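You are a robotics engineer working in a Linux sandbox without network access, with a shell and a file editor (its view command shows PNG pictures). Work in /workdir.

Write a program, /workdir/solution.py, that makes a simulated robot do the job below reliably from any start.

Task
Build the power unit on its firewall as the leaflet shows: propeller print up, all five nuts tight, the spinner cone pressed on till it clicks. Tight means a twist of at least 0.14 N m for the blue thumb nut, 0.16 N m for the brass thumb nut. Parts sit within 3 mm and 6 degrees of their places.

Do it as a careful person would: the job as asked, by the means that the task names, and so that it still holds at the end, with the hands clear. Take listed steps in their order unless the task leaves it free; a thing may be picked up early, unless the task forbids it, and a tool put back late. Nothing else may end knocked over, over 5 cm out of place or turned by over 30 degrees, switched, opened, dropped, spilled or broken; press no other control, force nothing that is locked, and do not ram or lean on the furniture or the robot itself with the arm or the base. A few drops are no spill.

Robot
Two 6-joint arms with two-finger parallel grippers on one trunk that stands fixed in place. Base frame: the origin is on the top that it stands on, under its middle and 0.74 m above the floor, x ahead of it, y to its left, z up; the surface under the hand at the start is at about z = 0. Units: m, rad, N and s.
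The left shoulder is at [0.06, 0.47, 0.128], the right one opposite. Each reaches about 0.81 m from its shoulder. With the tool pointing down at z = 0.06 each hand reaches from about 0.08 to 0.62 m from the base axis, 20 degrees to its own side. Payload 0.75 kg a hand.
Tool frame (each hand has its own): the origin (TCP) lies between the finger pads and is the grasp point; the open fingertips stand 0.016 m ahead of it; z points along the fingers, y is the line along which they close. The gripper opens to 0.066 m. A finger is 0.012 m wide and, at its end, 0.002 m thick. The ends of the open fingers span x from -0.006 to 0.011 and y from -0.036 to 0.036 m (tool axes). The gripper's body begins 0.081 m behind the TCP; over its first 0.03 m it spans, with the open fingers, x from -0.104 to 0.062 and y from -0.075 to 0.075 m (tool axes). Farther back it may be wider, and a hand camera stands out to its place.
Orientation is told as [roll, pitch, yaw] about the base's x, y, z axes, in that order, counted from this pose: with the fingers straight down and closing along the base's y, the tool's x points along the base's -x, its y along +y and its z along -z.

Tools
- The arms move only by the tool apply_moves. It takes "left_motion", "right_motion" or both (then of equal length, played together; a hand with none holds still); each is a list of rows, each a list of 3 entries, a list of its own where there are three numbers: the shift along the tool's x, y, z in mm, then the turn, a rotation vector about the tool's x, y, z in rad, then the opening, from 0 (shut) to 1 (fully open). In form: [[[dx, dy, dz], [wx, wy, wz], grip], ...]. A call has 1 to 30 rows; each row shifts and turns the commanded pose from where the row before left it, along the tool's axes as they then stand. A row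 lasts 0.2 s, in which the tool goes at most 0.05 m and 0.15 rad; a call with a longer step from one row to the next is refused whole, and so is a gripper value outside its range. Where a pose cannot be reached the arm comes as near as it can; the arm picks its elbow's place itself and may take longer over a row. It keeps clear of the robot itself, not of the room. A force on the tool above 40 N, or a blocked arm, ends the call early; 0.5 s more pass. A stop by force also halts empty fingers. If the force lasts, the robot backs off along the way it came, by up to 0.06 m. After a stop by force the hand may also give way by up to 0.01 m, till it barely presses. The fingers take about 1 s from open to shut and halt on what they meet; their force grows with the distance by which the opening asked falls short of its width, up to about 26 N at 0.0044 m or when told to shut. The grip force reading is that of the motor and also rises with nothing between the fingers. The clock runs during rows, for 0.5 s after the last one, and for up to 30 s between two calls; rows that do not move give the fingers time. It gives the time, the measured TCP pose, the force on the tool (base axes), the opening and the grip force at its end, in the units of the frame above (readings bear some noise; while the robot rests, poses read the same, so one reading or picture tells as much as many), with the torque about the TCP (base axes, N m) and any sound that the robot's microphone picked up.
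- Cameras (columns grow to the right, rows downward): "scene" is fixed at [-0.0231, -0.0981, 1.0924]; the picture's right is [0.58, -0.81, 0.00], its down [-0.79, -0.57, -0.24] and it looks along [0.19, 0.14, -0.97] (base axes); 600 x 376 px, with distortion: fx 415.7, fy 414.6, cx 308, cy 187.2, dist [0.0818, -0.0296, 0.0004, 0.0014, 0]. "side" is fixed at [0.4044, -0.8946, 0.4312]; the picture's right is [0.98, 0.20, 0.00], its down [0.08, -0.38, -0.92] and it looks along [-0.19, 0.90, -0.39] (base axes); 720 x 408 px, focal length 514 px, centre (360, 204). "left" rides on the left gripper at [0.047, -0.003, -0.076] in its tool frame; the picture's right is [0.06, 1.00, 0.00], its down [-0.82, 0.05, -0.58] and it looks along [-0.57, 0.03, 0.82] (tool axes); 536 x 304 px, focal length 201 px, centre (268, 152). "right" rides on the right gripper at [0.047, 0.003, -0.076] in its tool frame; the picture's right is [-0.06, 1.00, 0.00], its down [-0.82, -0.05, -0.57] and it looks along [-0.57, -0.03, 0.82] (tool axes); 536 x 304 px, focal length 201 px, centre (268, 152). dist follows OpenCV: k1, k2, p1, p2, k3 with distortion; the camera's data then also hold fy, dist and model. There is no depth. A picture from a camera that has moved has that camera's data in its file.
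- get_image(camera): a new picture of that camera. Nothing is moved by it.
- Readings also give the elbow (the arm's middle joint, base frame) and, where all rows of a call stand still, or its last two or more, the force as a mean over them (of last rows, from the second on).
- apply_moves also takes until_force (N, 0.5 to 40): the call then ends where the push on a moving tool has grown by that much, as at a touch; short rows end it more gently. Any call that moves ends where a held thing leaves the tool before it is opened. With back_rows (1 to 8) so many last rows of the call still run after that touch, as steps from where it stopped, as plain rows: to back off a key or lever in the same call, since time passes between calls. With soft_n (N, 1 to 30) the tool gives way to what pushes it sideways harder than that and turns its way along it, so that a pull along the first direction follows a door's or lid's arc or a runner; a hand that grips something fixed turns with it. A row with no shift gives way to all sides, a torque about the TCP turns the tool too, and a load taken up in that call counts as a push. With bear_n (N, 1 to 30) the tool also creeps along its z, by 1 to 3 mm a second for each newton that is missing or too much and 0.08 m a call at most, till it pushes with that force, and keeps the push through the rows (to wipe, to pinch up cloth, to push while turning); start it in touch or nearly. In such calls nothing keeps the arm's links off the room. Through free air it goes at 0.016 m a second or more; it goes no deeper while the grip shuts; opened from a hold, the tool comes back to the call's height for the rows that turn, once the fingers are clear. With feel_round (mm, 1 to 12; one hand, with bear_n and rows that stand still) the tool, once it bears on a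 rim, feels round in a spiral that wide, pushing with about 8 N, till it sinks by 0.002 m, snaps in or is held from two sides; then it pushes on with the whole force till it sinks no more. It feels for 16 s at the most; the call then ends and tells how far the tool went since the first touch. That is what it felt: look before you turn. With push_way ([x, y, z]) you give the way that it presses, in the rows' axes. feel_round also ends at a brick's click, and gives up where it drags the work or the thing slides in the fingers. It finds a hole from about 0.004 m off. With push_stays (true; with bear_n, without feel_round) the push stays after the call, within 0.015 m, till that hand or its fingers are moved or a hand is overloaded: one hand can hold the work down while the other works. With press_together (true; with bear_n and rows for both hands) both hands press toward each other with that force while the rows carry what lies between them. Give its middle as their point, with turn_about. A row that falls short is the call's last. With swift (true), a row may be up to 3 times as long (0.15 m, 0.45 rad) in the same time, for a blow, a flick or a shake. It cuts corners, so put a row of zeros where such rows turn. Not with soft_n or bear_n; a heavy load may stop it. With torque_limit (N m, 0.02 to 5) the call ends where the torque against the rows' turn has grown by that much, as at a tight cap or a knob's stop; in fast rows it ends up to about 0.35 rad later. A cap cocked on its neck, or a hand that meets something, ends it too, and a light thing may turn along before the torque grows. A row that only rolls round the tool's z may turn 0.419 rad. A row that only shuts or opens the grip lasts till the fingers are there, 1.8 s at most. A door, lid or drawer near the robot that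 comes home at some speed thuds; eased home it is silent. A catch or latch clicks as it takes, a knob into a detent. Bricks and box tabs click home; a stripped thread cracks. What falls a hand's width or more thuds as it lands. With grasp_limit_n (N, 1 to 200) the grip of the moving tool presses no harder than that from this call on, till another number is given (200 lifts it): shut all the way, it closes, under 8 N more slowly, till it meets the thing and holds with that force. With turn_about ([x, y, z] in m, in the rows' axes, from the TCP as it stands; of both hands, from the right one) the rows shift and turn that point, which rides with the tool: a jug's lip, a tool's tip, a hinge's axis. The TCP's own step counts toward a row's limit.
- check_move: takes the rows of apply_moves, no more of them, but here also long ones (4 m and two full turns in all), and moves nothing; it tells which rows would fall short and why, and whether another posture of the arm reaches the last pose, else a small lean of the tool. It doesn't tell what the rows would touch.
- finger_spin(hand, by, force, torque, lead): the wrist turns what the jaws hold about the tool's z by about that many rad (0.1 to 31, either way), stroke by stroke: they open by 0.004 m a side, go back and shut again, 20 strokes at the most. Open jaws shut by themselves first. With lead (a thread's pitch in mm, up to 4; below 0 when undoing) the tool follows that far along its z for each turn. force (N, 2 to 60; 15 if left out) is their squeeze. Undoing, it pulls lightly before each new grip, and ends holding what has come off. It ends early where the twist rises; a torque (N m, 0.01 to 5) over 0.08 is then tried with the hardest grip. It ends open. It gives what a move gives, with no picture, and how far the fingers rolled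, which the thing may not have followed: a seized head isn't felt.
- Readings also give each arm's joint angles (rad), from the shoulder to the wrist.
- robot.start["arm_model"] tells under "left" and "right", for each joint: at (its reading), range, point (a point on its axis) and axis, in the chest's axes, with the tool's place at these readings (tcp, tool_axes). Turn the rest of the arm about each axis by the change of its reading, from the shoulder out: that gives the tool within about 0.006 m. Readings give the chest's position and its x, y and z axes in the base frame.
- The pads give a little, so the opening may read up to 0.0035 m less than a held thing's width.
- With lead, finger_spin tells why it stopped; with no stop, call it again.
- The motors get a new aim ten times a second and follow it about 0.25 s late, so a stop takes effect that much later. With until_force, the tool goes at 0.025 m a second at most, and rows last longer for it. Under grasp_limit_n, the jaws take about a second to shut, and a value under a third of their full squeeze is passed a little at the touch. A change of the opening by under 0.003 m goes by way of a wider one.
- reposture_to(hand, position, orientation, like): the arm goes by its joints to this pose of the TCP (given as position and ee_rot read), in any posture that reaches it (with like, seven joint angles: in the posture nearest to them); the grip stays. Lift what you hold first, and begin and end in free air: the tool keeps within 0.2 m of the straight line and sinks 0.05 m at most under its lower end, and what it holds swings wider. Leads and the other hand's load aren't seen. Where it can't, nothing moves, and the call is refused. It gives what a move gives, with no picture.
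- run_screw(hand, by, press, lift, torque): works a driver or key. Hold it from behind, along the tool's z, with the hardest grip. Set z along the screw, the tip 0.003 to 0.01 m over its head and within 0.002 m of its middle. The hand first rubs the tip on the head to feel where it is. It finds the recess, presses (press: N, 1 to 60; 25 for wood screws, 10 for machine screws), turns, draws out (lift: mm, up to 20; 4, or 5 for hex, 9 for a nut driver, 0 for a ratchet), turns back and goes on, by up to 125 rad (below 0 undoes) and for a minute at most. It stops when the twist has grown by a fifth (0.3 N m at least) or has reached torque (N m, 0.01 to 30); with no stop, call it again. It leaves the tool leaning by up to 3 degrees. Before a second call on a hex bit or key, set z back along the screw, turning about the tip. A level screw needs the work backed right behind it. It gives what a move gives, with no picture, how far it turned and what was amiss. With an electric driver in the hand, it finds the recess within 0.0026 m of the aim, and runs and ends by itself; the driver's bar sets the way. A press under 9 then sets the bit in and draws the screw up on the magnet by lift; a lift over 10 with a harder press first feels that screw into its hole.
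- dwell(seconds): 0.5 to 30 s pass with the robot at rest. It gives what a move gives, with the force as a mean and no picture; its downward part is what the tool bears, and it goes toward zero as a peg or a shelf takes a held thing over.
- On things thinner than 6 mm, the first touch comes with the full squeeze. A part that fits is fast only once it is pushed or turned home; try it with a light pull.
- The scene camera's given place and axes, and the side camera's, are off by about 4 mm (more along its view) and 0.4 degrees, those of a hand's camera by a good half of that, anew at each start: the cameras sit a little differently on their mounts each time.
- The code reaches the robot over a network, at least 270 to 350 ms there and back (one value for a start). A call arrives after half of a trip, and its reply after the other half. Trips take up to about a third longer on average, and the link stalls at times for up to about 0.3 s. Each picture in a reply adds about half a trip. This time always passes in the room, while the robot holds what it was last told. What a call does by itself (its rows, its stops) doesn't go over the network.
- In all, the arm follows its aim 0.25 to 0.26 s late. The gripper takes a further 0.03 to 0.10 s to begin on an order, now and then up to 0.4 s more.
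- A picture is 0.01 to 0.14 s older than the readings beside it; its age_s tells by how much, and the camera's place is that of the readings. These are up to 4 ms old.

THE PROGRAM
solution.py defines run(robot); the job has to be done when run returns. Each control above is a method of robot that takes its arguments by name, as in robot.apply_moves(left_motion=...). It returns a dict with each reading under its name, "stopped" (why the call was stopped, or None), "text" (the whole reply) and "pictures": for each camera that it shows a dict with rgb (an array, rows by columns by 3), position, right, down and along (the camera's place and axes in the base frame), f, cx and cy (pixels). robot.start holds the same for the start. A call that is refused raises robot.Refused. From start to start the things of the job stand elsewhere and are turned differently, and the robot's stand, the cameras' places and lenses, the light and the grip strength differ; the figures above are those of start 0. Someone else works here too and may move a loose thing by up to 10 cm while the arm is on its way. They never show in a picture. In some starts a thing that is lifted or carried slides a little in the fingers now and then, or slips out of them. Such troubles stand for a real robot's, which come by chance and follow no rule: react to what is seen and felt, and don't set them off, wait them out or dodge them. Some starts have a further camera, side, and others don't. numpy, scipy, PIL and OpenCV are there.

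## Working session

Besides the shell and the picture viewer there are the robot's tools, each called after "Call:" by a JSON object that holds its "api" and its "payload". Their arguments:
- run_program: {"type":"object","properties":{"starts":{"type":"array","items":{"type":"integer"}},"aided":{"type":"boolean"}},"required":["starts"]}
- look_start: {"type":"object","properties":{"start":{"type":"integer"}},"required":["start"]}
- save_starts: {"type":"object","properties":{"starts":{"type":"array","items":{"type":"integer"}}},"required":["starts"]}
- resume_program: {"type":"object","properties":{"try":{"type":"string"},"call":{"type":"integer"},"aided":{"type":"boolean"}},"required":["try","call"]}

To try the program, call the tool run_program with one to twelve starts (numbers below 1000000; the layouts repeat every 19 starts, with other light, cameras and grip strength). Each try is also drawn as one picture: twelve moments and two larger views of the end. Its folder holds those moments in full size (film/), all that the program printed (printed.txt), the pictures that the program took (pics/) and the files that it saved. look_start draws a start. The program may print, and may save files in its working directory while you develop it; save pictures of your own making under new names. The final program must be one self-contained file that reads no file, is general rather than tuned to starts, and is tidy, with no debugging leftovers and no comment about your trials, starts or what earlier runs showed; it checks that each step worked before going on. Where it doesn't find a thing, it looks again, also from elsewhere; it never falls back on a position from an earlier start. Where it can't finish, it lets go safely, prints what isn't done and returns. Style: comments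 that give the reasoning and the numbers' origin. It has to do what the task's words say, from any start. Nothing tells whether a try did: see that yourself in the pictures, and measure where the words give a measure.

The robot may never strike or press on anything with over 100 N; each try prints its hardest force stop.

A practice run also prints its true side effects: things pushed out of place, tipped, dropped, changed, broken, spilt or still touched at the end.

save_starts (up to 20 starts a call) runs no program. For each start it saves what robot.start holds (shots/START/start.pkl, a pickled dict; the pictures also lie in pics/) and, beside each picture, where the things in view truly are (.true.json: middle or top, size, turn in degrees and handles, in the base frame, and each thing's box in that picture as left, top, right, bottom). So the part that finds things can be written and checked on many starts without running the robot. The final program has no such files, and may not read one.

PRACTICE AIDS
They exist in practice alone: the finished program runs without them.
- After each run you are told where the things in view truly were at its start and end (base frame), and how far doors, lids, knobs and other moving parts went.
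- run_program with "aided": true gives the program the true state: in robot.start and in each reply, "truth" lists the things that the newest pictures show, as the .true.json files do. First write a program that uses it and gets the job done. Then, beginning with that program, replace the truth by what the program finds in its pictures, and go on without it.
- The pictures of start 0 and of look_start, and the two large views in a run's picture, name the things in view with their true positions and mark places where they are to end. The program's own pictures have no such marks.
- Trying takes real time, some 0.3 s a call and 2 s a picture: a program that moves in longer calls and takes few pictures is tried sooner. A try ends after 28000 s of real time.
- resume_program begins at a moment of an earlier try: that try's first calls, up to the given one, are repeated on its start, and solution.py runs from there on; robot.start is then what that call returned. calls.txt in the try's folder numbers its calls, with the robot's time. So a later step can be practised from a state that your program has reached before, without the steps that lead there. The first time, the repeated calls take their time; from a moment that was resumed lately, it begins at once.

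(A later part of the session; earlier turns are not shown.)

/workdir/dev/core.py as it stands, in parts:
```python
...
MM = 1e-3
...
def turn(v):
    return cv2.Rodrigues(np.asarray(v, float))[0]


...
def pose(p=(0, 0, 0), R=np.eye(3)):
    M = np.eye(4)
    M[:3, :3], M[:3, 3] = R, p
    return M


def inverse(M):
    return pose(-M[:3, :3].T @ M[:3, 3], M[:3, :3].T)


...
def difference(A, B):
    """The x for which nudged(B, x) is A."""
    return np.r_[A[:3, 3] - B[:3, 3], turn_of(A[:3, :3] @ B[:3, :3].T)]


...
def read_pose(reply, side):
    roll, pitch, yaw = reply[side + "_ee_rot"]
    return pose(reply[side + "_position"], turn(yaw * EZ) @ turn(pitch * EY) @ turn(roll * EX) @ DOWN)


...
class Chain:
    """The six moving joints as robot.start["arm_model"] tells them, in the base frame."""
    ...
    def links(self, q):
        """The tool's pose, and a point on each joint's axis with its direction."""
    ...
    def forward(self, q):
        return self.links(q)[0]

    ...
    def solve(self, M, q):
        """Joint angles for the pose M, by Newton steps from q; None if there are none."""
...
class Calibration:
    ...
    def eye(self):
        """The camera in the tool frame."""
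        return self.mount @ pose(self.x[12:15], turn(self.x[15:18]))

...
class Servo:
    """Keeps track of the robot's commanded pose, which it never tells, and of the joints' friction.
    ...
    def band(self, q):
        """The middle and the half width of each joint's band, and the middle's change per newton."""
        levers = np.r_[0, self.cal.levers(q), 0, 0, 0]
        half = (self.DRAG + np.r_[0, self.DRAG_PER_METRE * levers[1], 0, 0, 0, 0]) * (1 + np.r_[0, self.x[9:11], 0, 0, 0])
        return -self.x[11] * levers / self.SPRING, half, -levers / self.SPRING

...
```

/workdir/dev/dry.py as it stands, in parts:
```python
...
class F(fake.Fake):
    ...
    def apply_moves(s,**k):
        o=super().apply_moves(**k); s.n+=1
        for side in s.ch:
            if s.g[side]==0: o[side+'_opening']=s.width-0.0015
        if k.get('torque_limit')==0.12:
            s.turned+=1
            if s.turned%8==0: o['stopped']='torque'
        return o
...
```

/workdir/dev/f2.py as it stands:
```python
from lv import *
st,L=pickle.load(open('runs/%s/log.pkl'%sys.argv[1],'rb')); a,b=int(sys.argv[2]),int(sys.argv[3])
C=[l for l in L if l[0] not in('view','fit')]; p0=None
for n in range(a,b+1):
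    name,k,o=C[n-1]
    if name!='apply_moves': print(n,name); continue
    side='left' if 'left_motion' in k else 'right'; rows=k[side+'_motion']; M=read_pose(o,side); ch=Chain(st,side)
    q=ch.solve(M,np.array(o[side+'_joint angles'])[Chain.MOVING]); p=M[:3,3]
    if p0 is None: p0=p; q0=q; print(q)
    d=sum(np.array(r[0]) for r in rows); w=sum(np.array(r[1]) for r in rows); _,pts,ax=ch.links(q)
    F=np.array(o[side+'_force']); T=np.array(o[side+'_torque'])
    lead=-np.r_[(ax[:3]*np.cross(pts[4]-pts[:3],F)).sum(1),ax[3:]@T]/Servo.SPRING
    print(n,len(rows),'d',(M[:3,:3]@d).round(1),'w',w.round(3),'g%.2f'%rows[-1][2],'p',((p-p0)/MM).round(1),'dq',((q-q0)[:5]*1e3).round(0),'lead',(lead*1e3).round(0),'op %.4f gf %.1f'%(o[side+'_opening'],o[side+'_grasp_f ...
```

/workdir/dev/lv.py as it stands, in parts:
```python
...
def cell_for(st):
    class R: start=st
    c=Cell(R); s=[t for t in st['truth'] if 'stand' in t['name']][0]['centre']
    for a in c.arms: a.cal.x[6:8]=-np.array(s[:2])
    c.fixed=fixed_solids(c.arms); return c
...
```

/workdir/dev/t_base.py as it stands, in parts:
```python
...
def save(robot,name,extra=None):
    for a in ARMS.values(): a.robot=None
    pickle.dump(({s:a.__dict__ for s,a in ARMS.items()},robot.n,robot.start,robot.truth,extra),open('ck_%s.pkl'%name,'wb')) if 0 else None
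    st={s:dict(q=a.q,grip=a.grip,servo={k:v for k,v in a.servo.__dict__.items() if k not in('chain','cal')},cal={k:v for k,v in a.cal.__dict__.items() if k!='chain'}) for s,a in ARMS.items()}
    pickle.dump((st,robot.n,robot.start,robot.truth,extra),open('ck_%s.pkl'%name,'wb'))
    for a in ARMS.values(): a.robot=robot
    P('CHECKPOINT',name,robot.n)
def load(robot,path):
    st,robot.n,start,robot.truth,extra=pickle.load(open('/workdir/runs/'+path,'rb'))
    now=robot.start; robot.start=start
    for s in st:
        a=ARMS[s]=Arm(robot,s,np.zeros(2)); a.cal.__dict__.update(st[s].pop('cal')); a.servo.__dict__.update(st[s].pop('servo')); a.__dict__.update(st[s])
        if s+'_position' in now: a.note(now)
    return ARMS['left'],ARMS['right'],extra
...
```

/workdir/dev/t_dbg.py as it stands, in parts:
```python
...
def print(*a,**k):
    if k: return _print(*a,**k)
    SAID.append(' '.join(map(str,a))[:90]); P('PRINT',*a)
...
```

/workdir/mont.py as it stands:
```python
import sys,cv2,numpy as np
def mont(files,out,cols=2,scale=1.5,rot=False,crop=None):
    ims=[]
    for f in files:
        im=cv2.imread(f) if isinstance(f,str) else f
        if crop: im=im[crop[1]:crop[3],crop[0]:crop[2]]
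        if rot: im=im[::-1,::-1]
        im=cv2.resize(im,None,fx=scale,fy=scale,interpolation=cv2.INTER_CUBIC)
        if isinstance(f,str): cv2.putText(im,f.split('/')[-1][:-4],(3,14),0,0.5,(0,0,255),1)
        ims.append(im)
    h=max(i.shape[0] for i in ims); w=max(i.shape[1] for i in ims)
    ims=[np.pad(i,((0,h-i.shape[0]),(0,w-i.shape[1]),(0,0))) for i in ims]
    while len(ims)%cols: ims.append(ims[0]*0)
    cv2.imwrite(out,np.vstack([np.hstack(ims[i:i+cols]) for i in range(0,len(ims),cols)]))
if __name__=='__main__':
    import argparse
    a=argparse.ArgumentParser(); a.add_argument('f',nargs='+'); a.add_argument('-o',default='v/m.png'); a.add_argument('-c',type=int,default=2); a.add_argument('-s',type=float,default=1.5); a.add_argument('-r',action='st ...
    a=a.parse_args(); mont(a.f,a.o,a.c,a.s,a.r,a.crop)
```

View /tmp/a.png

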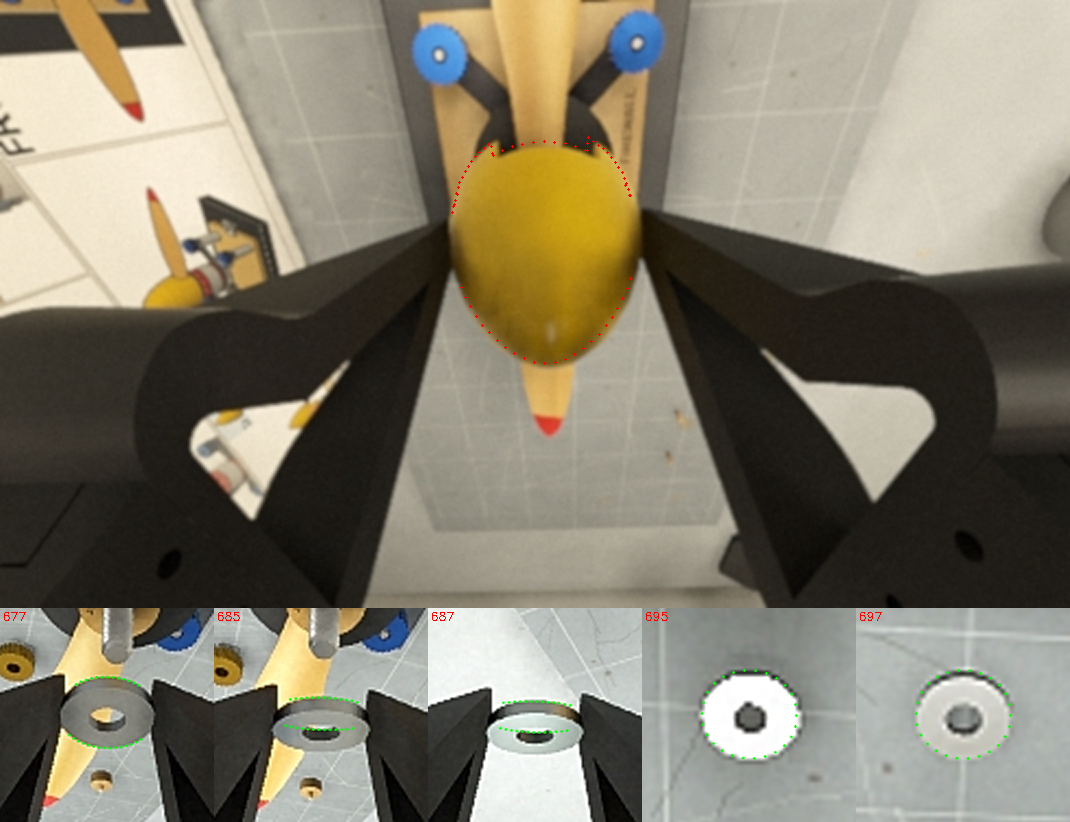

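```bash
cd /workdir && for s in 76 81 86 92; do echo == $s; tac runs/015_start$s/out.txt | sed '/plan direct/q' | tac | grep -v "look \|fit take" | cut -c1-150 | tail -n +4; done; python3 dev/f2.py 015_start81 834 843; python3 dev/f2.py 015_start88 916 923
```

```text
== 76
887 1742 46   taken opening 0.0474 pinch [2.9, 0.0, 12.1]
889 1748 47      fit gauge [0.42] merit 9 d [-0.0, -0.4, -1.9] [0.1, -0.1, -0.1]
889 1748 47      fit gauge [0.52] merit 16 d [-0.0, 0.8, -1.8] [3.9, -0.2, -4.3]
889 1748 47   gauged at [0.2, -2.9, 183.6] tilt 4.2 yaw 85.2 ERR [0.2, -1.9, 1.6] true tilt 3 dyaw -0.8 bias [0.8, 0.0, -0.2]
891 1752 47      glide to z 141.1 off [-0.4, -0.5, -1.7] F [4.7, 7.8, 4.4]
892 1753 47      glide to z 139.0 off [-0.9, 0.2, -0.1] F [-0.9, -0.7, 0.3]
893 1754 47      glide to z 139.0 off [0.0, 2.0, -0.8] F [-6.9, -12.1, -4.4]
894 1756 47      glide to z 139.0 off [-0.2, 1.6, -0.8] F [-0.7, -0.7, -1.1]
895 1757 47      glide to z 139.0 off [-0.9, 0.0, 0.6] F [-7.3, -12.0, -6.0]
896 1759 47      glide to z 131.0 off [-1.2, 0.1, -3.0] F [4.9, 8.5, 2.8]
897 1761 47      glide to z 112.0 off [-0.9, 0.3, 0.3] F [7.6, 12.2, 3.5]
898 1763 47    >>  heard: snap
898 1763 47      bear 6 8.3 off [0.4, -1.0, -1.7] F [7.0, 10.4, 7.9]
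898 1763 47   pressed True [0.4, -1.0, 3.3]
902 1768 47      fit on_pin [0.49] merit 18 d [1.2, 0.2, 0.8] [0.3, -0.7, 0.5]
902 1768 47   on_pin at [0.9, 0.1, 134.8] tilt 0.7 yaw 90.0 ERR [-0.1, 0.1, -0.2] true tilt 0 dyaw -0.0 
902 1768 47    state propeller at [0.7, 0.3, 113.9] tilt 1.1 yaw 89.5 ERR [-1.3, 0.3, 1.9] true tilt 0 dyaw 0.5
903 1773 47 PRINT The power unit is built.
903 1773 47 END
== 81
829 1602 48   taken opening 0.0477 pinch [2.2, 0.0, 10.8]
831 1605 48      fit gauge [0.38] merit 6 d [0.1, -0.2, 1.2] [-0.0, 0.0, 0.1]
831 1605 48      fit gauge [0.52] merit 15 d [0.2, -1.2, 3.3] [1.9, 0.0, -2.9]
831 1605 48   gauged at [-1.1, 0.2, 179.5] tilt 1.9 yaw 87.2 ERR [-0.1, -1.8, 1.5] true tilt 0 dyaw -1.8 bias [-0.2, 0.9, -0.0]
833 1609 48      glide to z 142.6 off [-0.3, -2.3, -3.8] F [6.9, 8.7, 4.1]
834 1610 48      glide to z 139.0 off [1.3, -0.1, -0.3] F [-1.7, -2.4, 1.1]
835 1611 48      glide to z 139.0 off [0.7, -0.5, -0.3] F [-5.6, -9.0, -3.5]
836 1612 48      glide to z 139.0 off [0.8, -0.4, -0.2] F [-6.3, -8.1, -4.2]
837 1614 48      glide to z 139.0 off [1.1, 0.1, 1.7] F [-8.7, -12.5, -5.4]
838 1615 48      glide to z 131.0 off [0.3, -0.6, 0.4] F [6.9, 7.8, 3.6]
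839 1617 48      glide to z 112.0 off [0.7, 0.1, 3.4] F [5.8, 6.8, 3.5]
840 1620 48    >>  heard: snap
840 1620 48      bear 6 11.4 off [0.1, -0.8, -1.8] F [5.2, 6.2, 8.1]
840 1620 48   pressed True [0.1, -0.8, 3.2]
841 1621 48    >>  heard: pop
844 1624 48      fit on_pin [0.51] merit 20 d [-0.2, -0.2, 2.3] [-0.2, 0.1, -0.1]
844 1624 48   on_pin at [-0.2, -0.1, 136.3] tilt 0.2 yaw 90.1 ERR [0.8, -1.1, 0.3] true tilt 0 dyaw 1.1 
844 1624 48    state propeller at [0.3, 0.0, 114.2] tilt 1.4 yaw 90.2 ERR [0.3, 0.0, 2.2] true tilt 0 dyaw 0.2
845 1629 48 PRINT The power unit is built.
845 1629 48 END
== 86
739 1493 43   taken opening 0.0477 pinch [2.4, 0.0, 11.4]
741 1497 44      fit gauge [0.4] merit 7 d [-0.2, 0.2, 0.9] [-0.0, 0.0, 0.5]
741 1497 44      fit gauge [0.43] merit 10 d [-0.2, 1.1, 2.0] [-0.4, 0.0, 1.9]
741 1497 44   gauged at [0.3, -1.7, 179.6] tilt 0.7 yaw 90.8 ERR [0.3, 0.3, -0.4] true tilt 1 dyaw -0.2 bias [0.4, 0.7, -0.1]
743 1500 44      glide to z 141.8 off [-0.2, 0.4, -3.2] F [8.2, -13.7, 2.8]
744 1502 44      glide to z 139.0 off [-0.4, 0.7, -1.7] F [9.3, -13.5, 3.2]
745 1503 44      glide to z 139.0 off [-0.5, 0.7, -1.3] F [2.1, -2.5, -3.4]
746 1504 44      glide to z 139.0 off [0.0, 0.0, 0.9] F [-0.5, 1.7, -4.3]
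747 1506 44      glide to z 131.0 off [-0.3, 0.7, -1.4] F [8.8, -13.2, 3.5]
748 1508 44      glide to z 112.0 off [0.2, -0.1, 2.3] F [7.1, -10.7, 2.2]
749 1510 44    >>  heard: snap
749 1510 44      bear 6 10.3 off [-0.1, -0.2, -3.9] F [6.4, -8.9, 5.7]
749 1510 44   pressed True [-0.1, -0.2, 1.1]
753 1515 44      fit on_pin [0.41] merit 10 d [-0.5, -0.2, 1.4] [-0.2, 0.4, 0.0]
753 1515 44   on_pin at [-0.4, -0.1, 135.4] tilt 0.4 yaw 90.0 ERR [0.6, 0.9, 0.4] true tilt 0 dyaw 0.0 
753 1515 44    state propeller at [-0.4, 0.1, 114.6] tilt 1.3 yaw 90.0 ERR [-0.4, 0.1, 2.6] true tilt 0 dyaw 1.0
754 1520 44 PRINT The power unit is built.
754 1520 44 END
== 92
812 1610 45   taken opening 0.0475 pinch [2.8, 0.0, 12.1]
814 1616 45      fit gauge [0.3] merit 0 d [-0.1, -0.6, -0.6] [0.0, 0.1, -0.3]
814 1616 45      fit gauge [0.48] merit 13 d [0.0, -0.4, 0.9] [5.4, -0.2, -4.4]
814 1616 45   gauged at [2.1, -4.2, 173.5] tilt 3.9 yaw -95.4 ERR [0.1, -2.2, 1.5] true tilt 3 dyaw -0.4 bias [0.5, -0.3, 0.1]
816 1619 45      glide to z 142.1 off [0.8, -0.2, 1.0] F [-6.1, -11.9, -3.9]
817 1620 45      glide to z 141.0 off [0.5, -0.8, -0.1] F [2.6, 4.0, 3.0]
818 1622 45      glide to z 139.9 off [-0.0, -0.6, 0.5] F [0.5, -0.4, 1.4]
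819 1623 45      glide to z 139.4 off [0.3, -0.3, 0.7] F [1.0, 2.5, 2.9]
820 1624 45      glide to z 139.1 off [0.2, -0.3, 0.7] F [1.6, 1.8, 3.0]
821 1626 45      glide to z 131.0 off [-0.2, -0.2, 1.2] F [3.0, 5.8, 3.3]
822 1628 45      glide to z 112.0 off [-0.1, 0.1, 3.5] F [4.9, 9.4, 2.8]
823 1630 45    >>  heard: snap
823 1630 45      bear 6 11.5 off [0.3, -1.1, -1.9] F [4.8, 7.7, 7.4]
823 1630 45   pressed True [0.3, -1.1, 3.1]
827 1635 45      fit on_pin [0.47] merit 16 d [0.2, -0.5, 0.7] [-0.3, -0.2, -0.0]
827 1635 45   on_pin at [0.1, -0.3, 134.7] tilt 0.3 yaw -90.7 ERR [0.1, -0.3, -0.3] true tilt 0 dyaw 0.3 
827 1635 45    state propeller at [0.2, -0.0, 114.1] tilt 1.2 yaw 89.3 ERR [0.2, 1.0, 2.1] true tilt 0 dyaw 0.3
828 1640 45 PRINT The power unit is built.
828 1640 45 END
[ 0.92  0.68  0.76 -0.02  1.76 -0.65]
834 2 d [ 2.5  3.7 -8.7] w [0. 0. 0.] g0.00 p [0. 0. 0.] dq [0. 0. 0. 0. 0.] lead [ 0. 15.  3. -1. -4.  1.] op 0.0477 gf 32.6 
835 2 d [-1.1 -1.1  4.5] w [0. 0. 0.] g0.00 p [-0.5 -0.3  0. ] dq [ 1. -1.  1. -0.  2.] lead [ 3.  7. -4. -1.  3. -0.] op 0.0477 gf 33.6 
836 2 d [ 0.1  0.2 -0.2] w [0. 0. 0.] g0.00 p [-0.5 -0.2  0.1] dq [ 1. -1.  1. -1.  1.] lead [-0.  2. -5. -0.  3.  1.] op 0.0477 gf 32.8 
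837 2 d [-0.2  0.3 -0. ] w [0. 0. 0.] g0.00 p [-0.2  0.2  2. ] dq [  1.   2. -10.  -0.   8.] lead [ 2.  8. -6. -0.  3. -1.] op 0.0477 gf 32.8 
838 4 d [-1.  -1.4 -5. ] w [0. 0. 0.] g0.00 p [-0.9 -0.3 -7.3] dq [  2.  -1.  27.  -2. -18.] lead [ 2. -5.  5. -1. -4. -1.] op 0.0477 gf 33.3 
839 6 d [ -0.3   0.2 -15.7] w [0. 0. 0.] g0.00 p [ -0.4   0.4 -23.3] dq [  1.  -2.  81.  -0. -71.] lead [ 1. -0.  6. -0. -4. -0.] op 0.0477 gf 32.8 
840 8 d [0. 0. 0.] w [0. 0. 0.] g0.00 p [ -1.1  -0.5 -28.5] dq [  2. -11. 115.  -2. -97.] lead [ 1. 19.  9. -0. -5.  3.] op 0.0477 gf 33.1 
841 1 d [ 0.9  0.3 20.3] w [ 0.02 -0.03 -0.  ] g0.00 p [ -0.7   0.  -25.5] dq [  1. -10. 104.  -0. -90.] lead [ -1. -21.  -8.   1.   3.  -5.] op 0.0477 gf 32.9 
842 1 d [0. 0. 0.] w [0. 0. 0.] g0.91 p [  0.    1.1 -23.4] dq [  1. -12. 100.   2. -93.] lead [ -2. -21.   4.   1.  -3.   1.] op 0.0598 gf 0.1 
843 7 d [ 0.6  1.1 32.6] w [-0.01  0.01  0.  ] g0.91 p [-0.3  1.2 26.5] dq [  1.  -2. -87.   1.  60.] lead [ 1. 16. -4.  1.  3. -3.] op 0.0598 gf 0.0 
[ 0.92  0.62  0.89  0.    1.65 -0.7 ]
916 3 d [ 0.7 -0.9 -8. ] w [0. 0. 0.] g0.00 p [0. 0. 0.] dq [0. 0. 0. 0. 0.] lead [  1. -25.   4.  -1.  -5.  -1.] op 0.0467 gf 30.4 
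917 5 d [  0.1  -0.3 -18.8] w [0. 0. 0.] g0.00 p [ -0.3  -0.8 -16.3] dq [  0. -10.  72.  -2. -66.] lead [ -1. -18.   7.  -1.  -5.   1.] op 0.0467 gf 30.7 
918 7 d [0. 0. 0.] w [0. 0. 0.] g0.00 p [ -0.1  -0.7 -17.5] dq [   0.  -26.  104.   -2. -100.] lead [-1. 30. 19. -1. -6. -1.] op 0.0467 gf 30.8 
919 6 d [0. 0. 0.] w [0. 0. 0.] g0.00 p [  0.1  -0.4 -17.5] dq [   0.  -40.  128.   -2. -127.] lead [ 0. 64. 27. -1. -8. -1.] op 0.0467 gf 30.4 
920 6 d [0. 0. 0.] w [0. 0. 0.] g0.00 p [  0.3   0.1 -17.5] dq [  -0.  -58.  159.   -1. -163.] lead [ -0. 121.  42.  -1. -10.  -0.] op 0.0467 gf 30.6 
921 6 d [0. 0. 0.] w [0. 0. 0.] g0.00 p [  0.8   1.2 -17.8] dq [  -0.  -70.  181.    1. -193.] lead [  1. 213.  66.  -3. -15.   2.] op 0.0467 gf 30.3 
922 8 d [-0.6  0.5 98.7] w [ 0.07 -0.08 -0.01] g0.00 p [ 2.5  2.4 37.4] dq [ -2. -87.  27.   2. -60.] lead [ -1.  -7. -10.   1.   4.  -2.] op 0.0422 gf 32.5 
923 12 d [-228.7   -1.9  -48.2] w [-0.05  0.04  0.03] g0.00 p [-223.6    0.9  -19.1] dq [ 441. -397.  697.  -16. -352.] lead [ -1. -28.   4.  -0.  -3.  -1.] op 0.0422 gf 32.0 
```

```bash
cd /workdir && cat > dev/g2.py <<'E'
from lv import *
import glob
rows=[]
for d in sorted(glob.glob('runs/015_start*')):
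    st,L=pickle.load(open(d+'/log.pkl','rb'))
    C=[l for l in L if l[0]=='apply_moves']
    for i,(n,k,o) in enumerate(C[:-3]):
        if 'bear_n' in k or o['stopped']:
            side='left' if 'left_motion' in k else 'right'; ch=Chain(st,side)
            if not rows: print(o['text'])
            nx=C[i+1:i+3]
            if any('bear_n' in c[1] or side+'_motion' not in c[1] or len(c[1][side+'_motion'])>1 for c in nx): continue
            def cmd(o):
                M=read_pose(o,side); q=ch.solve(M,np.array(o[side+'_joint angles'])[Chain.MOVING]); _,pts,ax=ch.links(q)
                F=np.array(o[side+'_force']); T=np.array(o[side+'_torque'])
                lead=-np.r_[(ax[:3]*np.cross(pts[4]-pts[:3],F)).sum(1),ax[3:]@T]/Servo.SPRING
                return ch.forward(q+lead),M,q
            c0,M0,q=cmd(o); c2,M2,_=cmd(nx[1][2])
            r=nx[0][1][side+'_motion'][0]; step=pose(np.array(r[0])*MM,turn(r[1]))
            before=c2@inverse(step)
            rows.append((k.get('bear_n',0),q[2],*difference(c0,M0)[:3]/MM,*difference(before,M0)[:3]/MM,(M0[:3,:3]@r[0])[2],(M2[2,3]-M0[2,3])/MM))
rows=np.array(rows)
print('n, elbow, cmd-by-reading xyz, cmd-inferred-afterwards xyz, dz commanded, dz moved')
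for n in np.unique(rows[:,0]):
    r=rows[rows[:,0]==n]; print(n,len(r),r.mean(0)[1:],r.std(0)[1:])
print(rows[rows[:,0]>=6])
E
python3 dev/g2.py
```

```text
t: 201.5
left_position: [0.2934, 0.0307, 0.0693]
left_ee_rot: [-0.056, 0.208, -1.077]
left_force: [1.9, -2.1, 4.6]
left_mean force: [2.12, -2.54, 4.42]
left_torque: [0.33, 0.23, 0.0]
left_opening: 0.0118
left_grasp_force: 33.2
left_joint angles: [1.061, 0.723, 0.0, 1.014, 0.054, 1.614, -0.014]
left_elbow: [0.1788, 0.258, 0.3141]
right_position: [0.2639, -0.4278, 0.2268]
right_ee_rot: [0.012, -0.035, 0.231]
right_force: [1.0, -0.1, 0.5]
right_mean force: [0.77, 0.38, -0.03]
right_torque: [-0.01, 0.02, -0.02]
right_opening: 0.0659
right_grasp_force: 0.0
right_joint angles: [0.192, -0.524, 0.0, 2.065, 0.012, 1.567, -0.038]
right_elbow: [-0.037, -0.489, 0.418]
left joints allow a turn about the tool's z of: [2.967, -2.967]
chest position: [-0.0002, -0.0001, 0.128]
chest axes: [[1.0, 0.0, 0.0], [0.0, 1.0, 0.0], [0.0, 0.0, 1.0]]
t: 204.0
left_position: [0.2935, 0.0304, 0.0611]
left_ee_rot: [-0.056, 0.204, -1.075]
left_force: [2.0, -1.8, 12.7]
left_mean force: [1.5, -0.55, 7.25]
left_torque: [0.33, 0.19, 0.01]
left_opening: 0.0118
left_grasp_force: 33.3
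left_joint angles: [1.061, 0.726, 0.0, 1.035, 0.052, 1.587, -0.014]
left_elbow: [0.1789, 0.2569, 0.313]
right_position: [0.2638, -0.4278, 0.2268]
right_ee_rot: [0.012, -0.035, 0.231]
right_force: [0.5, 0.7, 0.3]
right_mean force: [0.78, 0.08, -0.13]
right_torque: [0.01, -0.03, -0.01]
right_opening: 0.0659
right_grasp_force: 0.0
right_joint angles: [0.192, -0.524, 0.0, 2.065, 0.012, 1.567, -0.038]
right_elbow: [-0.037, -0.489, 0.418]
left joints allow a turn about the tool's z of: [2.967, -2.967]
chest position: [-0.0002, -0.0001, 0.128]
chest axes: [[1.0, 0.0, 0.0001], [0.0, 1.0, 0.0], [-0.0001, 0.0, 1.0]]
n, elbow, cmd-by-reading xyz, cmd-inferred-afterwards xyz, dz commanded, dz moved
0.0 74 [ 1.06 -0.08 -0.32 -3.42  0.01 -0.09 -0.75  3.72  0.43] [0.26 1.54 1.54 8.3  1.46 1.63 4.85 7.3  1.39]
2.0 140 [  1.23  -2.56   0.87 -17.54  -0.91   0.14  -5.    14.8    1.2 ] [ 0.34  2.18  4.41 11.53  1.15  1.69  5.88  8.13  1.63]
3.0 1 [  1.71  -1.27  -6.23 -13.56  -0.53  -4.02  -8.41  11.85   0.1 ] [0. 0. 0. 0. 0. 0. 0. 0. 0.]
6.0 18 [  1.05  -4.03   4.63 -33.5   -1.08   0.8  -11.57  28.54   4.34] [ 0.15  2.51  4.97 12.55  1.    2.08  5.85  7.87  3.92]
[[  6.     1.03  -6.8    9.86 -43.89  -0.83  -0.8  -13.63  28.32   2.2 ]
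 [  6.     1.06  -3.34   6.18 -27.68  -0.63   3.36 -13.59  35.64  10.5 ]
 [  6.     1.02  -7.14  12.41 -58.82  -1.45  -2.13 -16.11  36.19   6.2 ]
 [  6.     0.87  -1.31  -0.78 -18.47  -1.28   1.53  -0.65  16.65   2.9 ]
 [  6.     0.9   -1.51   5.84 -22.86  -0.64   3.81 -15.58  36.33  10.6 ]
 [  6.     1.01  -5.96   8.51 -46.44  -2.38   0.93 -16.23  32.82   0.  ]
 [  6.     1.24  -6.11  -5.89 -31.34  -1.07  -2.58 -11.37  33.59   8.9 ]
 [  6.     0.88  -0.87  -0.25 -12.28   0.67   0.22  -5.26  20.29   5.1 ]
 [  6.     1.13  -3.6    8.92 -45.22  -0.21   5.49 -20.48  37.02   5.6 ]
 [  6.     1.19  -5.79   9.23 -42.33  -3.45  -1.3   -9.6   30.16   1.9 ]
 [  6.     1.09  -0.22   3.38 -20.48  -0.17   0.87   1.64   9.28   0.5 ]
 [  6.     0.97  -3.42   5.86 -37.31  -0.75   2.5  -11.86  40.9   13.2 ]
 [  6.     1.1   -2.14  -4.29 -36.04  -1.03  -0.74 -17.52  26.02   0.4 ]
 [  6.     1.37  -7.18   6.61 -42.02  -1.84   1.15 -14.27  31.17   2.7 ]
 [  6.     1.27  -8.92   9.04 -46.98  -2.29   1.83 -13.65  24.84   0.6 ]
 [  6.     1.08  -3.31   5.9  -31.17   0.59   0.42 -17.21  27.1    0.9 ]
 [  6.     1.    -3.63   3.03 -24.95  -1.67  -1.52  -6.04  26.5    3.2 ]
 [  6.     0.77  -1.25  -0.27 -14.78  -1.08   1.38  -6.86  20.82   2.7 ]]
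```

```bash
cd /workdir && cat > dev/g3.py <<'E'
from lv import *
import glob
rows=[]
for d in sorted(glob.glob('runs/015_start*')):
    st,L=pickle.load(open(d+'/log.pkl','rb')); c=cell_for(st)
    C=[l for l in L if l[0]=='apply_moves']
    for i,(n,k,o) in enumerate(C[:-4]):
        if 'bear_n' in k or o['stopped']:
            side='left' if 'left_motion' in k else 'right'; arm=c.arms[side=='right']; ch=arm.chain
            nx=C[i+1:i+4]
            if any('bear_n' in c[1] or 'torque_limit' in c[1] or side+'_motion' not in c[1] or c[2]['stopped'] for c in nx) or len(nx[2][1][side+'_motion'])<4: continue
            def cmd(o,key='_force'):
                M=read_pose(o,side); q=ch.solve(M,np.array(o[side+'_joint angles'])[Chain.MOVING]); _,pts,ax=ch.links(q)
                F=np.array(o.get(side+key,o[side+'_force'])); T=np.array(o[side+'_torque'])
                lead=-np.r_[(ax[:3]*np.cross(pts[4]-pts[:3],F)).sum(1),ax[3:]@T]/Servo.SPRING
                return ch.forward(q+lead),M,q,lead
            c0,M0,q,_=cmd(o); cm=cmd(o,'_mean force')[0]; c3,M3,q3,lead=cmd(nx[2][2]); _,M2,q2,_=cmd(nx[1][2])
            step=np.eye(4)
            for x in nx:
                for r in x[1][side+'_motion']: step=step@pose(np.array(r[0])*MM,turn(r[1]))
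            before=c3@inverse(step)
            mid=ch.forward(q+arm.servo.band(q)[0])
            r=nx[0][1][side+'_motion'][0]
            rows.append((k.get('bear_n',0),q[2],difference(c0,M0)[2]/MM,difference(cm,M0)[2]/MM,difference(before,M0)[2]/MM,difference(mid,M0)[2]/MM,(M0[:3,:3]@r[0])[2],(M2[2,3]-M0[2,3])/MM,len(k[side+'_motion']),*difference(before,M0)[:2]/MM,*difference(before,M0)[3:]*1e3))
rows=np.array(rows); np.save('/tmp/g3.npy',rows)
print('elbow, by-last, by-mean, inferred, middle, dz commanded, dz moved,rows, inferred x y, rot')
for n in np.unique(rows[:,0]):
    r=rows[rows[:,0]==n]; print(n,len(r),r.mean(0)[1:],'\n     ',r.std(0)[1:])
r=rows[rows[:,0]>0]
for cols in ([2],[3],[2,3],[0],[0,1],[2,1]):
    A=np.c_[r[:,cols],np.ones(len(r))]; w=np.linalg.lstsq(A,r[:,4],rcond=None)[0]; print(cols,w,np.std(A@w-r[:,4]))
E
python3 dev/g3.py; python3 - <<'E'
import pickle
st,L=pickle.load(open('/workdir/runs/015_start81/log.pkl','rb'))
C=[l for l in L if l[0] not in('view','fit')]
for n in (839,840,841): print(C[n-1][1] if n>839 else '',{k:v for k,v in C[n-1][2].items() if k.startswith('right') or k in('t','stopped','heard')}); print([l for l in C[n-1][2]['text'].split('\n') if not l.startswith(('left','right','chest'))])
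E
```

```text
elbow, by-last, by-mean, inferred, middle, dz commanded, dz moved,rows, inferred x y, rot
0.0 15 [ 1.08 -1.35 -1.35 -0.83  4.09  2.37 16.61  5.27  0.    0.2   1.19  0.97  0.04] 
      [ 0.31  5.62  5.62  3.02  0.58  5.07 13.48  2.79  1.35  1.31  6.45  4.73 11.78]
2.0 140 [  1.23 -17.54 -12.12  -3.6    3.97  14.8    1.2    7.04  -0.92   0.01   2.18   3.38   0.22] 
      [ 0.34 11.53  8.81  5.86  0.97  8.13  1.63  1.04  1.2   1.67 10.88  7.25  3.68]
3.0 11 [  1.09 -21.8  -18.78  -4.53   4.48  29.68  12.73   9.09  -0.75  -0.53  -3.59   2.79  -1.41] 
      [ 0.27 11.62  5.88  5.07  0.76 11.67 14.33  6.61  1.59  1.8  12.39  5.84  3.28]
6.0 18 [  1.05 -33.5  -28.07  -9.48   4.43  28.54   4.34   7.44  -0.93   0.61   6.75   6.07  -0.53] 
      [ 0.15 12.55  9.    4.52  0.43  7.87  3.92  0.76  1.19  1.52 10.93  4.97  3.91]
30.0 1 [   1.07 -127.68 -111.29  -34.25    4.14   30.97   -1.3     6.      1.1    -3.46  -48.34   18.3    -9.73] 
      [0. 0. 0. 0. 0. 0. 0. 0. 0. 0. 0. 0. 0.]
[2] [0.31 1.86] 4.2591475652860025
[3] [0.38 1.12] 4.3107109050009935
[2, 3] [0.18 0.2  2.23] 3.9559959659462116
[0] [-1.18 -1.32] 5.678796186693425
[0, 1] [-1.27 -5.46  5.46] 5.399198899259217
[2, 1] [ 0.33 -5.75  9.  ] 3.8323755120554424
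 {'stopped': None, 't': 1617.2, 'right_position': [0.3786, -0.0578, 0.1393], 'right_ee_rot': [0.021, 0.068, 1.569], 'right_force': [5.8, 6.8, 3.5], 'right_torque': [-0.17, 0.16, -0.01], 'right_opening': 0.0477, 'right_grasp_force': 32.8, 'right_joint angles': [0.923, 0.679, 0.0, 0.843, -0.026, 1.686, -0.649], 'right_elbow': [0.2022, -0.283, 0.3241], "right joints allow a turn about the tool's z of": [3.665, -2.269]}
['t: 1617.2']
{'right_motion': [[[0.0, 0.0, 0.0], [0.0, 0.0, 0.0], 0.0], [[0.0, 0.0, 0.0], [0.0, 0.0, 0.0], 0.0], [[0.0, 0.0, 0.0], [0.0, 0.0, 0.0], 0.0], [[0.0, 0.0, 0.0], [0.0, 0.0, 0.0], 0.0], [[0.0, 0.0, 0.0], [0.0, 0.0, 0.0], 0.0], [[0.0, 0.0, 0.0], [0.0, 0.0, 0.0], 0.0], [[0.0, 0.0, 0.0], [0.0, 0.0, 0.0], 0.0], [[0.0, 0.0, 0.0], [0.0, 0.0, 0.0], 0.0]], 'bear_n': 6, 'push_way': [-0.0644, -0.0125, 0.9978]} {'stopped': None, 't': 1619.6, 'right_position': [0.3779, -0.0587, 0.1341], 'right_ee_rot': [0.018, 0.068, 1.571], 'right_force': [3.2, 3.5, 4.8], 'right_mean force': [5.23, 6.22, 8.08], 'right_torque': [-0.2, 0.19, 0.03], 'right_opening': 0.0477, 'right_grasp_force': 33.1, 'right_joint angles': [0.923, 0.67, 0.0, 0.876, -0.026, 1.66, -0.649], 'right_elbow': [0.201, -0.2842, 0.3259], "right joints allow a turn about the tool's z of": [3.665, -2.269], 'heard': 'snap'}
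['t: 1619.6', 'heard: snap']
{'right_motion': [[[1.02337, -0.55674, -20.27851], [0.02329763, -0.031539, -0.00031617], 0.0]]} {'stopped': None, 't': 1620.6, 'right_position': [0.3783, -0.0582, 0.1371], 'right_ee_rot': [0.018, 0.064, 1.569], 'right_force': [-2.2, -2.2, -4.6], 'right_torque': [0.07, -0.17, -0.06], 'right_opening': 0.0477, 'right_grasp_force': 32.9, 'right_joint angles': [0.923, 0.67, 0.0, 0.867, -0.026, 1.667, -0.649], 'right_elbow': [0.201, -0.2842, 0.3259], "right joints allow a turn about the tool's z of": [3.665, -2.269], 'heard': 'pop'}
['t: 1620.6', 'heard: pop']
```

```bash
cd /workdir && cp solution.py /tmp/solution_015.py && sed -n 919,924p runs/015_start88/calls.txt | cut -c1-200; cat > solution.py <<'E'
import numpy as np, cv2
def run(robot):
    def show(tag):
        r=robot.get_image(camera='right')
        cv2.imwrite('mine_%s.png'%tag,r['pictures']['right']['rgb'][...,::-1])
        for t in r['truth']:
            if any(k in t['name'] for k in('cone','stand','wooden','backplate')): print(tag,t['name'],t['centre'],t['yaw'],t['tilt'])
        r=robot.get_image(camera='scene')
        cv2.imwrite('mine_s%s.png'%tag,r['pictures']['scene']['rgb'][...,::-1])
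        for t in r['truth']:
            if any(k in t['name'] for k in('cone','stand','wooden','backplate')): print(tag,'s',t['name'],t['centre'],t['yaw'],t['tilt'])
    def go(rows,**k):
        r=robot.apply_moves(right_motion=rows,**k); print(r['right_position'],r['right_ee_rot'],r['right_force'],r['right_opening'],r.get('heard'),r['stopped'])
    show('a')
    z=[0,0,0]
    for w in (-0.08,0.16,-0.08):
        go([[z,[0,0,w/4],0]]*4+[[z,z,0]]*2,bear_n=6); show('w%.2f'%w)
E
```

```text
919 1882.5 s apply_moves
920 1884.5 s apply_moves
921 1886.5 s apply_moves
922 1889.0 s apply_moves
923 1892.6 s apply_moves
924 1894.5 s apply_moves
```

Call:
{"api": "resume_program", "payload": {"try": "015_start88", "call": 918, "aided": true}}

```text
start 88: the program ran to its end; ended at 1890 s after 11 calls; force stops 0; side effects: power spinner is still touched; picture: runs/016_start88/film.png
truly, at the start (base frame, m): motor spacer middle [0.204, 0.116, 0.025], turned 115.0 degrees; motor spacer middle [0.261, 0.001, 0.025], turned -177.0 degrees; motor spacer middle [0.475, 0.006, 0.025], turned 108.0 degrees; motor spacer middle [0.218, -0.244, 0.025], turned -102.0 degrees; electric motor middle [0.463, 0.141, 0.051], turned 144.0 degrees; spinner backplate middle [0.267, -0.21, 0.024], turned -90.0 degrees; wooden propeller middle [0.447, -0.32, 0.028], turned -84.0 degrees; propeller washer middle [0.267, -0.295, 0.024], turned -90.0 degrees; blue thumb nut middle [0.239, 0.335, 0.018], turned 54.0 degrees; blue thumb nut middle [0.167, 0.267, 0.006], turned -157.0 degrees; blue thumb nut middle [0.551, 0.348, 0.006], turned 20.0 degrees; blue thumb nut middle [0.487, 0.273, 0.018], turned 16.0 degrees; brass thumb nut middle [0.356, -0.303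, 0.018], turned -141.0 degrees; spinner cone middle [0.271, -0.487, 0.04], turned -86.0 degrees; firewall stand middle [0.377, -0.06, 0.044], turned -90.0 degrees; power unit project board middle [0.357, -0.06, 0.014], turned -90.0 degrees
truly, at the end (base frame, m): motor spacer middle [0.414, -0.023, 0.046], turned 84.0 degrees; motor spacer middle [0.414, -0.097, 0.046], turned 157.0 degrees; motor spacer middle [0.34, -0.024, 0.046], turned 96.0 degrees; motor spacer middle [0.339, -0.097, 0.046], turned -119.0 degrees; electric motor middle [0.377, -0.061, 0.098], turned 90.0 degrees; spinner backplate middle [0.377, -0.06, 0.105], turned -89.0 degrees; wooden propeller middle [0.377, -0.06, 0.112], turned -91.0 degrees; propeller washer middle [0.376, -0.061, 0.119], turned -63.0 degrees; blue thumb nut middle [0.414, -0.023, 0.069], turned 167.0 degrees; blue thumb nut middle [0.34, -0.023, 0.069], turned -89.0 degrees; blue thumb nut middle [0.414, -0.097, 0.069], turned -107.0 degrees; blue thumb nut middle [0.34, -0.097, 0.069], turned -49.0 degrees; brass thumb nut middle [0.377, -0.061, 0.127], turned -133.0 degrees; spinner cone middle [0.377, -0.057, 0.135], turned 87.0 degrees; firewall stand middle [0.377, -0.06, 0.044], turned -90.0 degrees; power unit project board middle [0.357, -0.06, 0.014], turned -90.0 degrees
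a spinner backplate [0.376, -0.061, 0.105] -89.0 1
a wooden propeller [0.377, -0.06, 0.112] -91.0 1
a spinner cone [0.376, -0.058, 0.135] 87.0 1
a firewall stand [0.377, -0.06, 0.044] -90.0 0
a s spinner backplate [0.376, -0.061, 0.105] -89.0 1
a s wooden propeller [0.377, -0.06, 0.112] -91.0 1
a s spinner cone [0.376, -0.058, 0.135] 87.0 1
a s firewall stand [0.377, -0.06, 0.044] -90.0 0
[0.3753, -0.0575, 0.1372] [-0.009, -0.009, 1.703] [6.6, 9.3, 12.5] 0.0467 None None
w-0.08 spinner backplate [0.377, -0.061, 0.105] -84.0 1
w-0.08 wooden propeller [0.377, -0.06, 0.112] -86.0 1
w-0.08 spinner cone [0.376, -0.058, 0.135] 92.0 1
w-0.08 firewall stand [0.377, -0.06, 0.044] -90.0 0
w-0.08 s spinner backplate [0.377, -0.061, 0.105] -84.0 1
w-0.08 s wooden propeller [0.377, -0.06, 0.112] -86.0 1
w-0.08 s spinner cone [0.376, -0.057, 0.135] 92.0 1
w-0.08 s firewall stand [0.377, -0.06, 0.044] -90.0 0
[0.3758, -0.0578, 0.1372] [-0.009, -0.012, 1.552] [5.1, 5.8, 10.6] 0.0467 None None
w0.16 spinner backplate [0.377, -0.061, 0.105] -93.0 1
w0.16 wooden propeller [0.377, -0.061, 0.112] -95.0 1
w0.16 spinner cone [0.377, -0.058, 0.135] 83.0 1
w0.16 firewall stand [0.377, -0.06, 0.044] -90.0 0
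w0.16 s spinner backplate [0.377, -0.061, 0.105] -93.0 1
w0.16 s wooden propeller [0.377, -0.061, 0.112] -95.0 1
w0.16 s spinner cone [0.377, -0.058, 0.135] 83.0 1
w0.16 s firewall stand [0.377, -0.06, 0.044] -90.0 0
[0.3757, -0.0573, 0.1372] [-0.011, -0.015, 1.627] [4.8, 6.3, 8.0] 0.0467 None None
w-0.08 spinner backplate [0.377, -0.06, 0.105] -89.0 1
w-0.08 wooden propeller [0.377, -0.06, 0.112] -91.0 1
w-0.08 spinner cone [0.377, -0.057, 0.135] 87.0 1
w-0.08 firewall stand [0.377, -0.06, 0.044] -90.0 0
w-0.08 s spinner backplate [0.377, -0.06, 0.105] -89.0 1
w-0.08 s wooden propeller [0.377, -0.06, 0.112] -91.0 1
w-0.08 s spinner cone [0.377, -0.057, 0.135] 87.0 1
w-0.08 s firewall stand [0.377, -0.06, 0.044] -90.0 0
```

```bash
cd /workdir && cat > solution.py <<'E'
import numpy as np, cv2
def run(robot):
    def show(tag):
        r=robot.get_image(camera='right')
        for t in r['truth']:
            if any(k in t['name'] for k in('cone','stand','wooden','backplate')): print(tag,t['name'],t['centre'],t['yaw'],t['tilt'])
    def go(rows,**k):
        r=robot.apply_moves(right_motion=rows,**k); print(r['t'],r['right_position'],r['right_ee_rot'],r['right_force'],r['right_opening'],r.get('heard'),r['stopped'])
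        print([l for l in r['text'].split('\n') if not l.startswith(('left','right','chest'))])
    z=[0,0,0]
    go([[z,z,0]]*5,bear_n=8,feel_round=5); show('feel')
    go([[z,z,1]]); show('open')
E
```

```text
(no output)
```

Call:
{"api": "resume_program", "payload": {"try": "015_start88", "call": 918, "aided": true}}

```text
start 88: the program ran to its end; ended at 1887 s after 4 calls; force stops 0; side effects: none; picture: runs/017_start88/film.png
truly, at the start (base frame, m): motor spacer middle [0.204, 0.116, 0.025], turned 115.0 degrees; motor spacer middle [0.261, 0.001, 0.025], turned -177.0 degrees; motor spacer middle [0.475, 0.006, 0.025], turned 108.0 degrees; motor spacer middle [0.218, -0.244, 0.025], turned -102.0 degrees; electric motor middle [0.463, 0.141, 0.051], turned 144.0 degrees; spinner backplate middle [0.267, -0.21, 0.024], turned -90.0 degrees; wooden propeller middle [0.447, -0.32, 0.028], turned -84.0 degrees; propeller washer middle [0.267, -0.295, 0.024], turned -90.0 degrees; blue thumb nut middle [0.239, 0.335, 0.018], turned 54.0 degrees; blue thumb nut middle [0.167, 0.267, 0.006], turned -157.0 degrees; blue thumb nut middle [0.551, 0.348, 0.006], turned 20.0 degrees; blue thumb nut middle [0.487, 0.273, 0.018], turned 16.0 degrees; brass thumb nut middle [0.356, -0.303, 0.018], turned -141.0 degrees; spinner cone middle [0.271, -0.487, 0.04], turned -86.0 degrees; firewall stand middle [0.377, -0.06, 0.044], turned -90.0 degrees; power unit project board middle [0.357, -0.06, 0.014], turned -90.0 degrees
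truly, at the end (base frame, m): motor spacer middle [0.414, -0.023, 0.046], turned 84.0 degrees; motor spacer middle [0.414, -0.097, 0.046], turned 157.0 degrees; motor spacer middle [0.34, -0.024, 0.046], turned 96.0 degrees; motor spacer middle [0.339, -0.097, 0.046], turned -119.0 degrees; electric motor middle [0.377, -0.061, 0.098], turned 90.0 degrees; spinner backplate middle [0.376, -0.06, 0.105], turned -89.0 degrees; wooden propeller middle [0.377, -0.06, 0.112], turned -91.0 degrees; blue thumb nut middle [0.414, -0.023, 0.069], turned 167.0 degrees; blue thumb nut middle [0.34, -0.023, 0.069], turned -89.0 degrees; blue thumb nut middle [0.414, -0.097, 0.069], turned -107.0 degrees; blue thumb nut middle [0.34, -0.097, 0.069], turned -49.0 degrees; spinner cone middle [0.376, -0.06, 0.135], turned 87.0 degrees; firewall stand middle [0.377, -0.06, 0.044], turned -90.0 degrees; power unit project board middle [0.357, -0.06, 0.014], turned -90.0 degrees; power unit leaflet middle [0.641, -0.019, 0.133], turned -89.0 degrees
1884.2 [0.3748, -0.0605, 0.138] [-0.023, -0.026, 1.625] [-10.1, -12.5, -7.6] 0.0467 snap stopped in row 5 (right hand): it sank and bears again, or is held from two sides; the commanded pose is now the measured one
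['t: 1884.2', 'the right tool went since the first touch: [-0.0005, -0.0027, 0.0006]', 'heard: snap', 'stopped in row 5 (right hand): it sank and bears again, or is held from two sides; the commanded pose is now the measured one']
feel spinner backplate [0.376, -0.06, 0.105] -89.0 1
feel wooden propeller [0.377, -0.06, 0.113] -91.0 1
feel spinner cone [0.376, -0.06, 0.135] 87.0 1
feel firewall stand [0.377, -0.06, 0.044] -90.0 0
1886.1 [0.3749, -0.0599, 0.1392] [-0.024, -0.028, 1.625] [-6.8, -9.5, -3.4] 0.0657 None None
['t: 1886.1']
open spinner backplate [0.376, -0.06, 0.105] -89.0 0
open wooden propeller [0.377, -0.06, 0.112] -91.0 0
open spinner cone [0.376, -0.06, 0.135] 87.0 0
open firewall stand [0.377, -0.06, 0.044] -90.0 0
```

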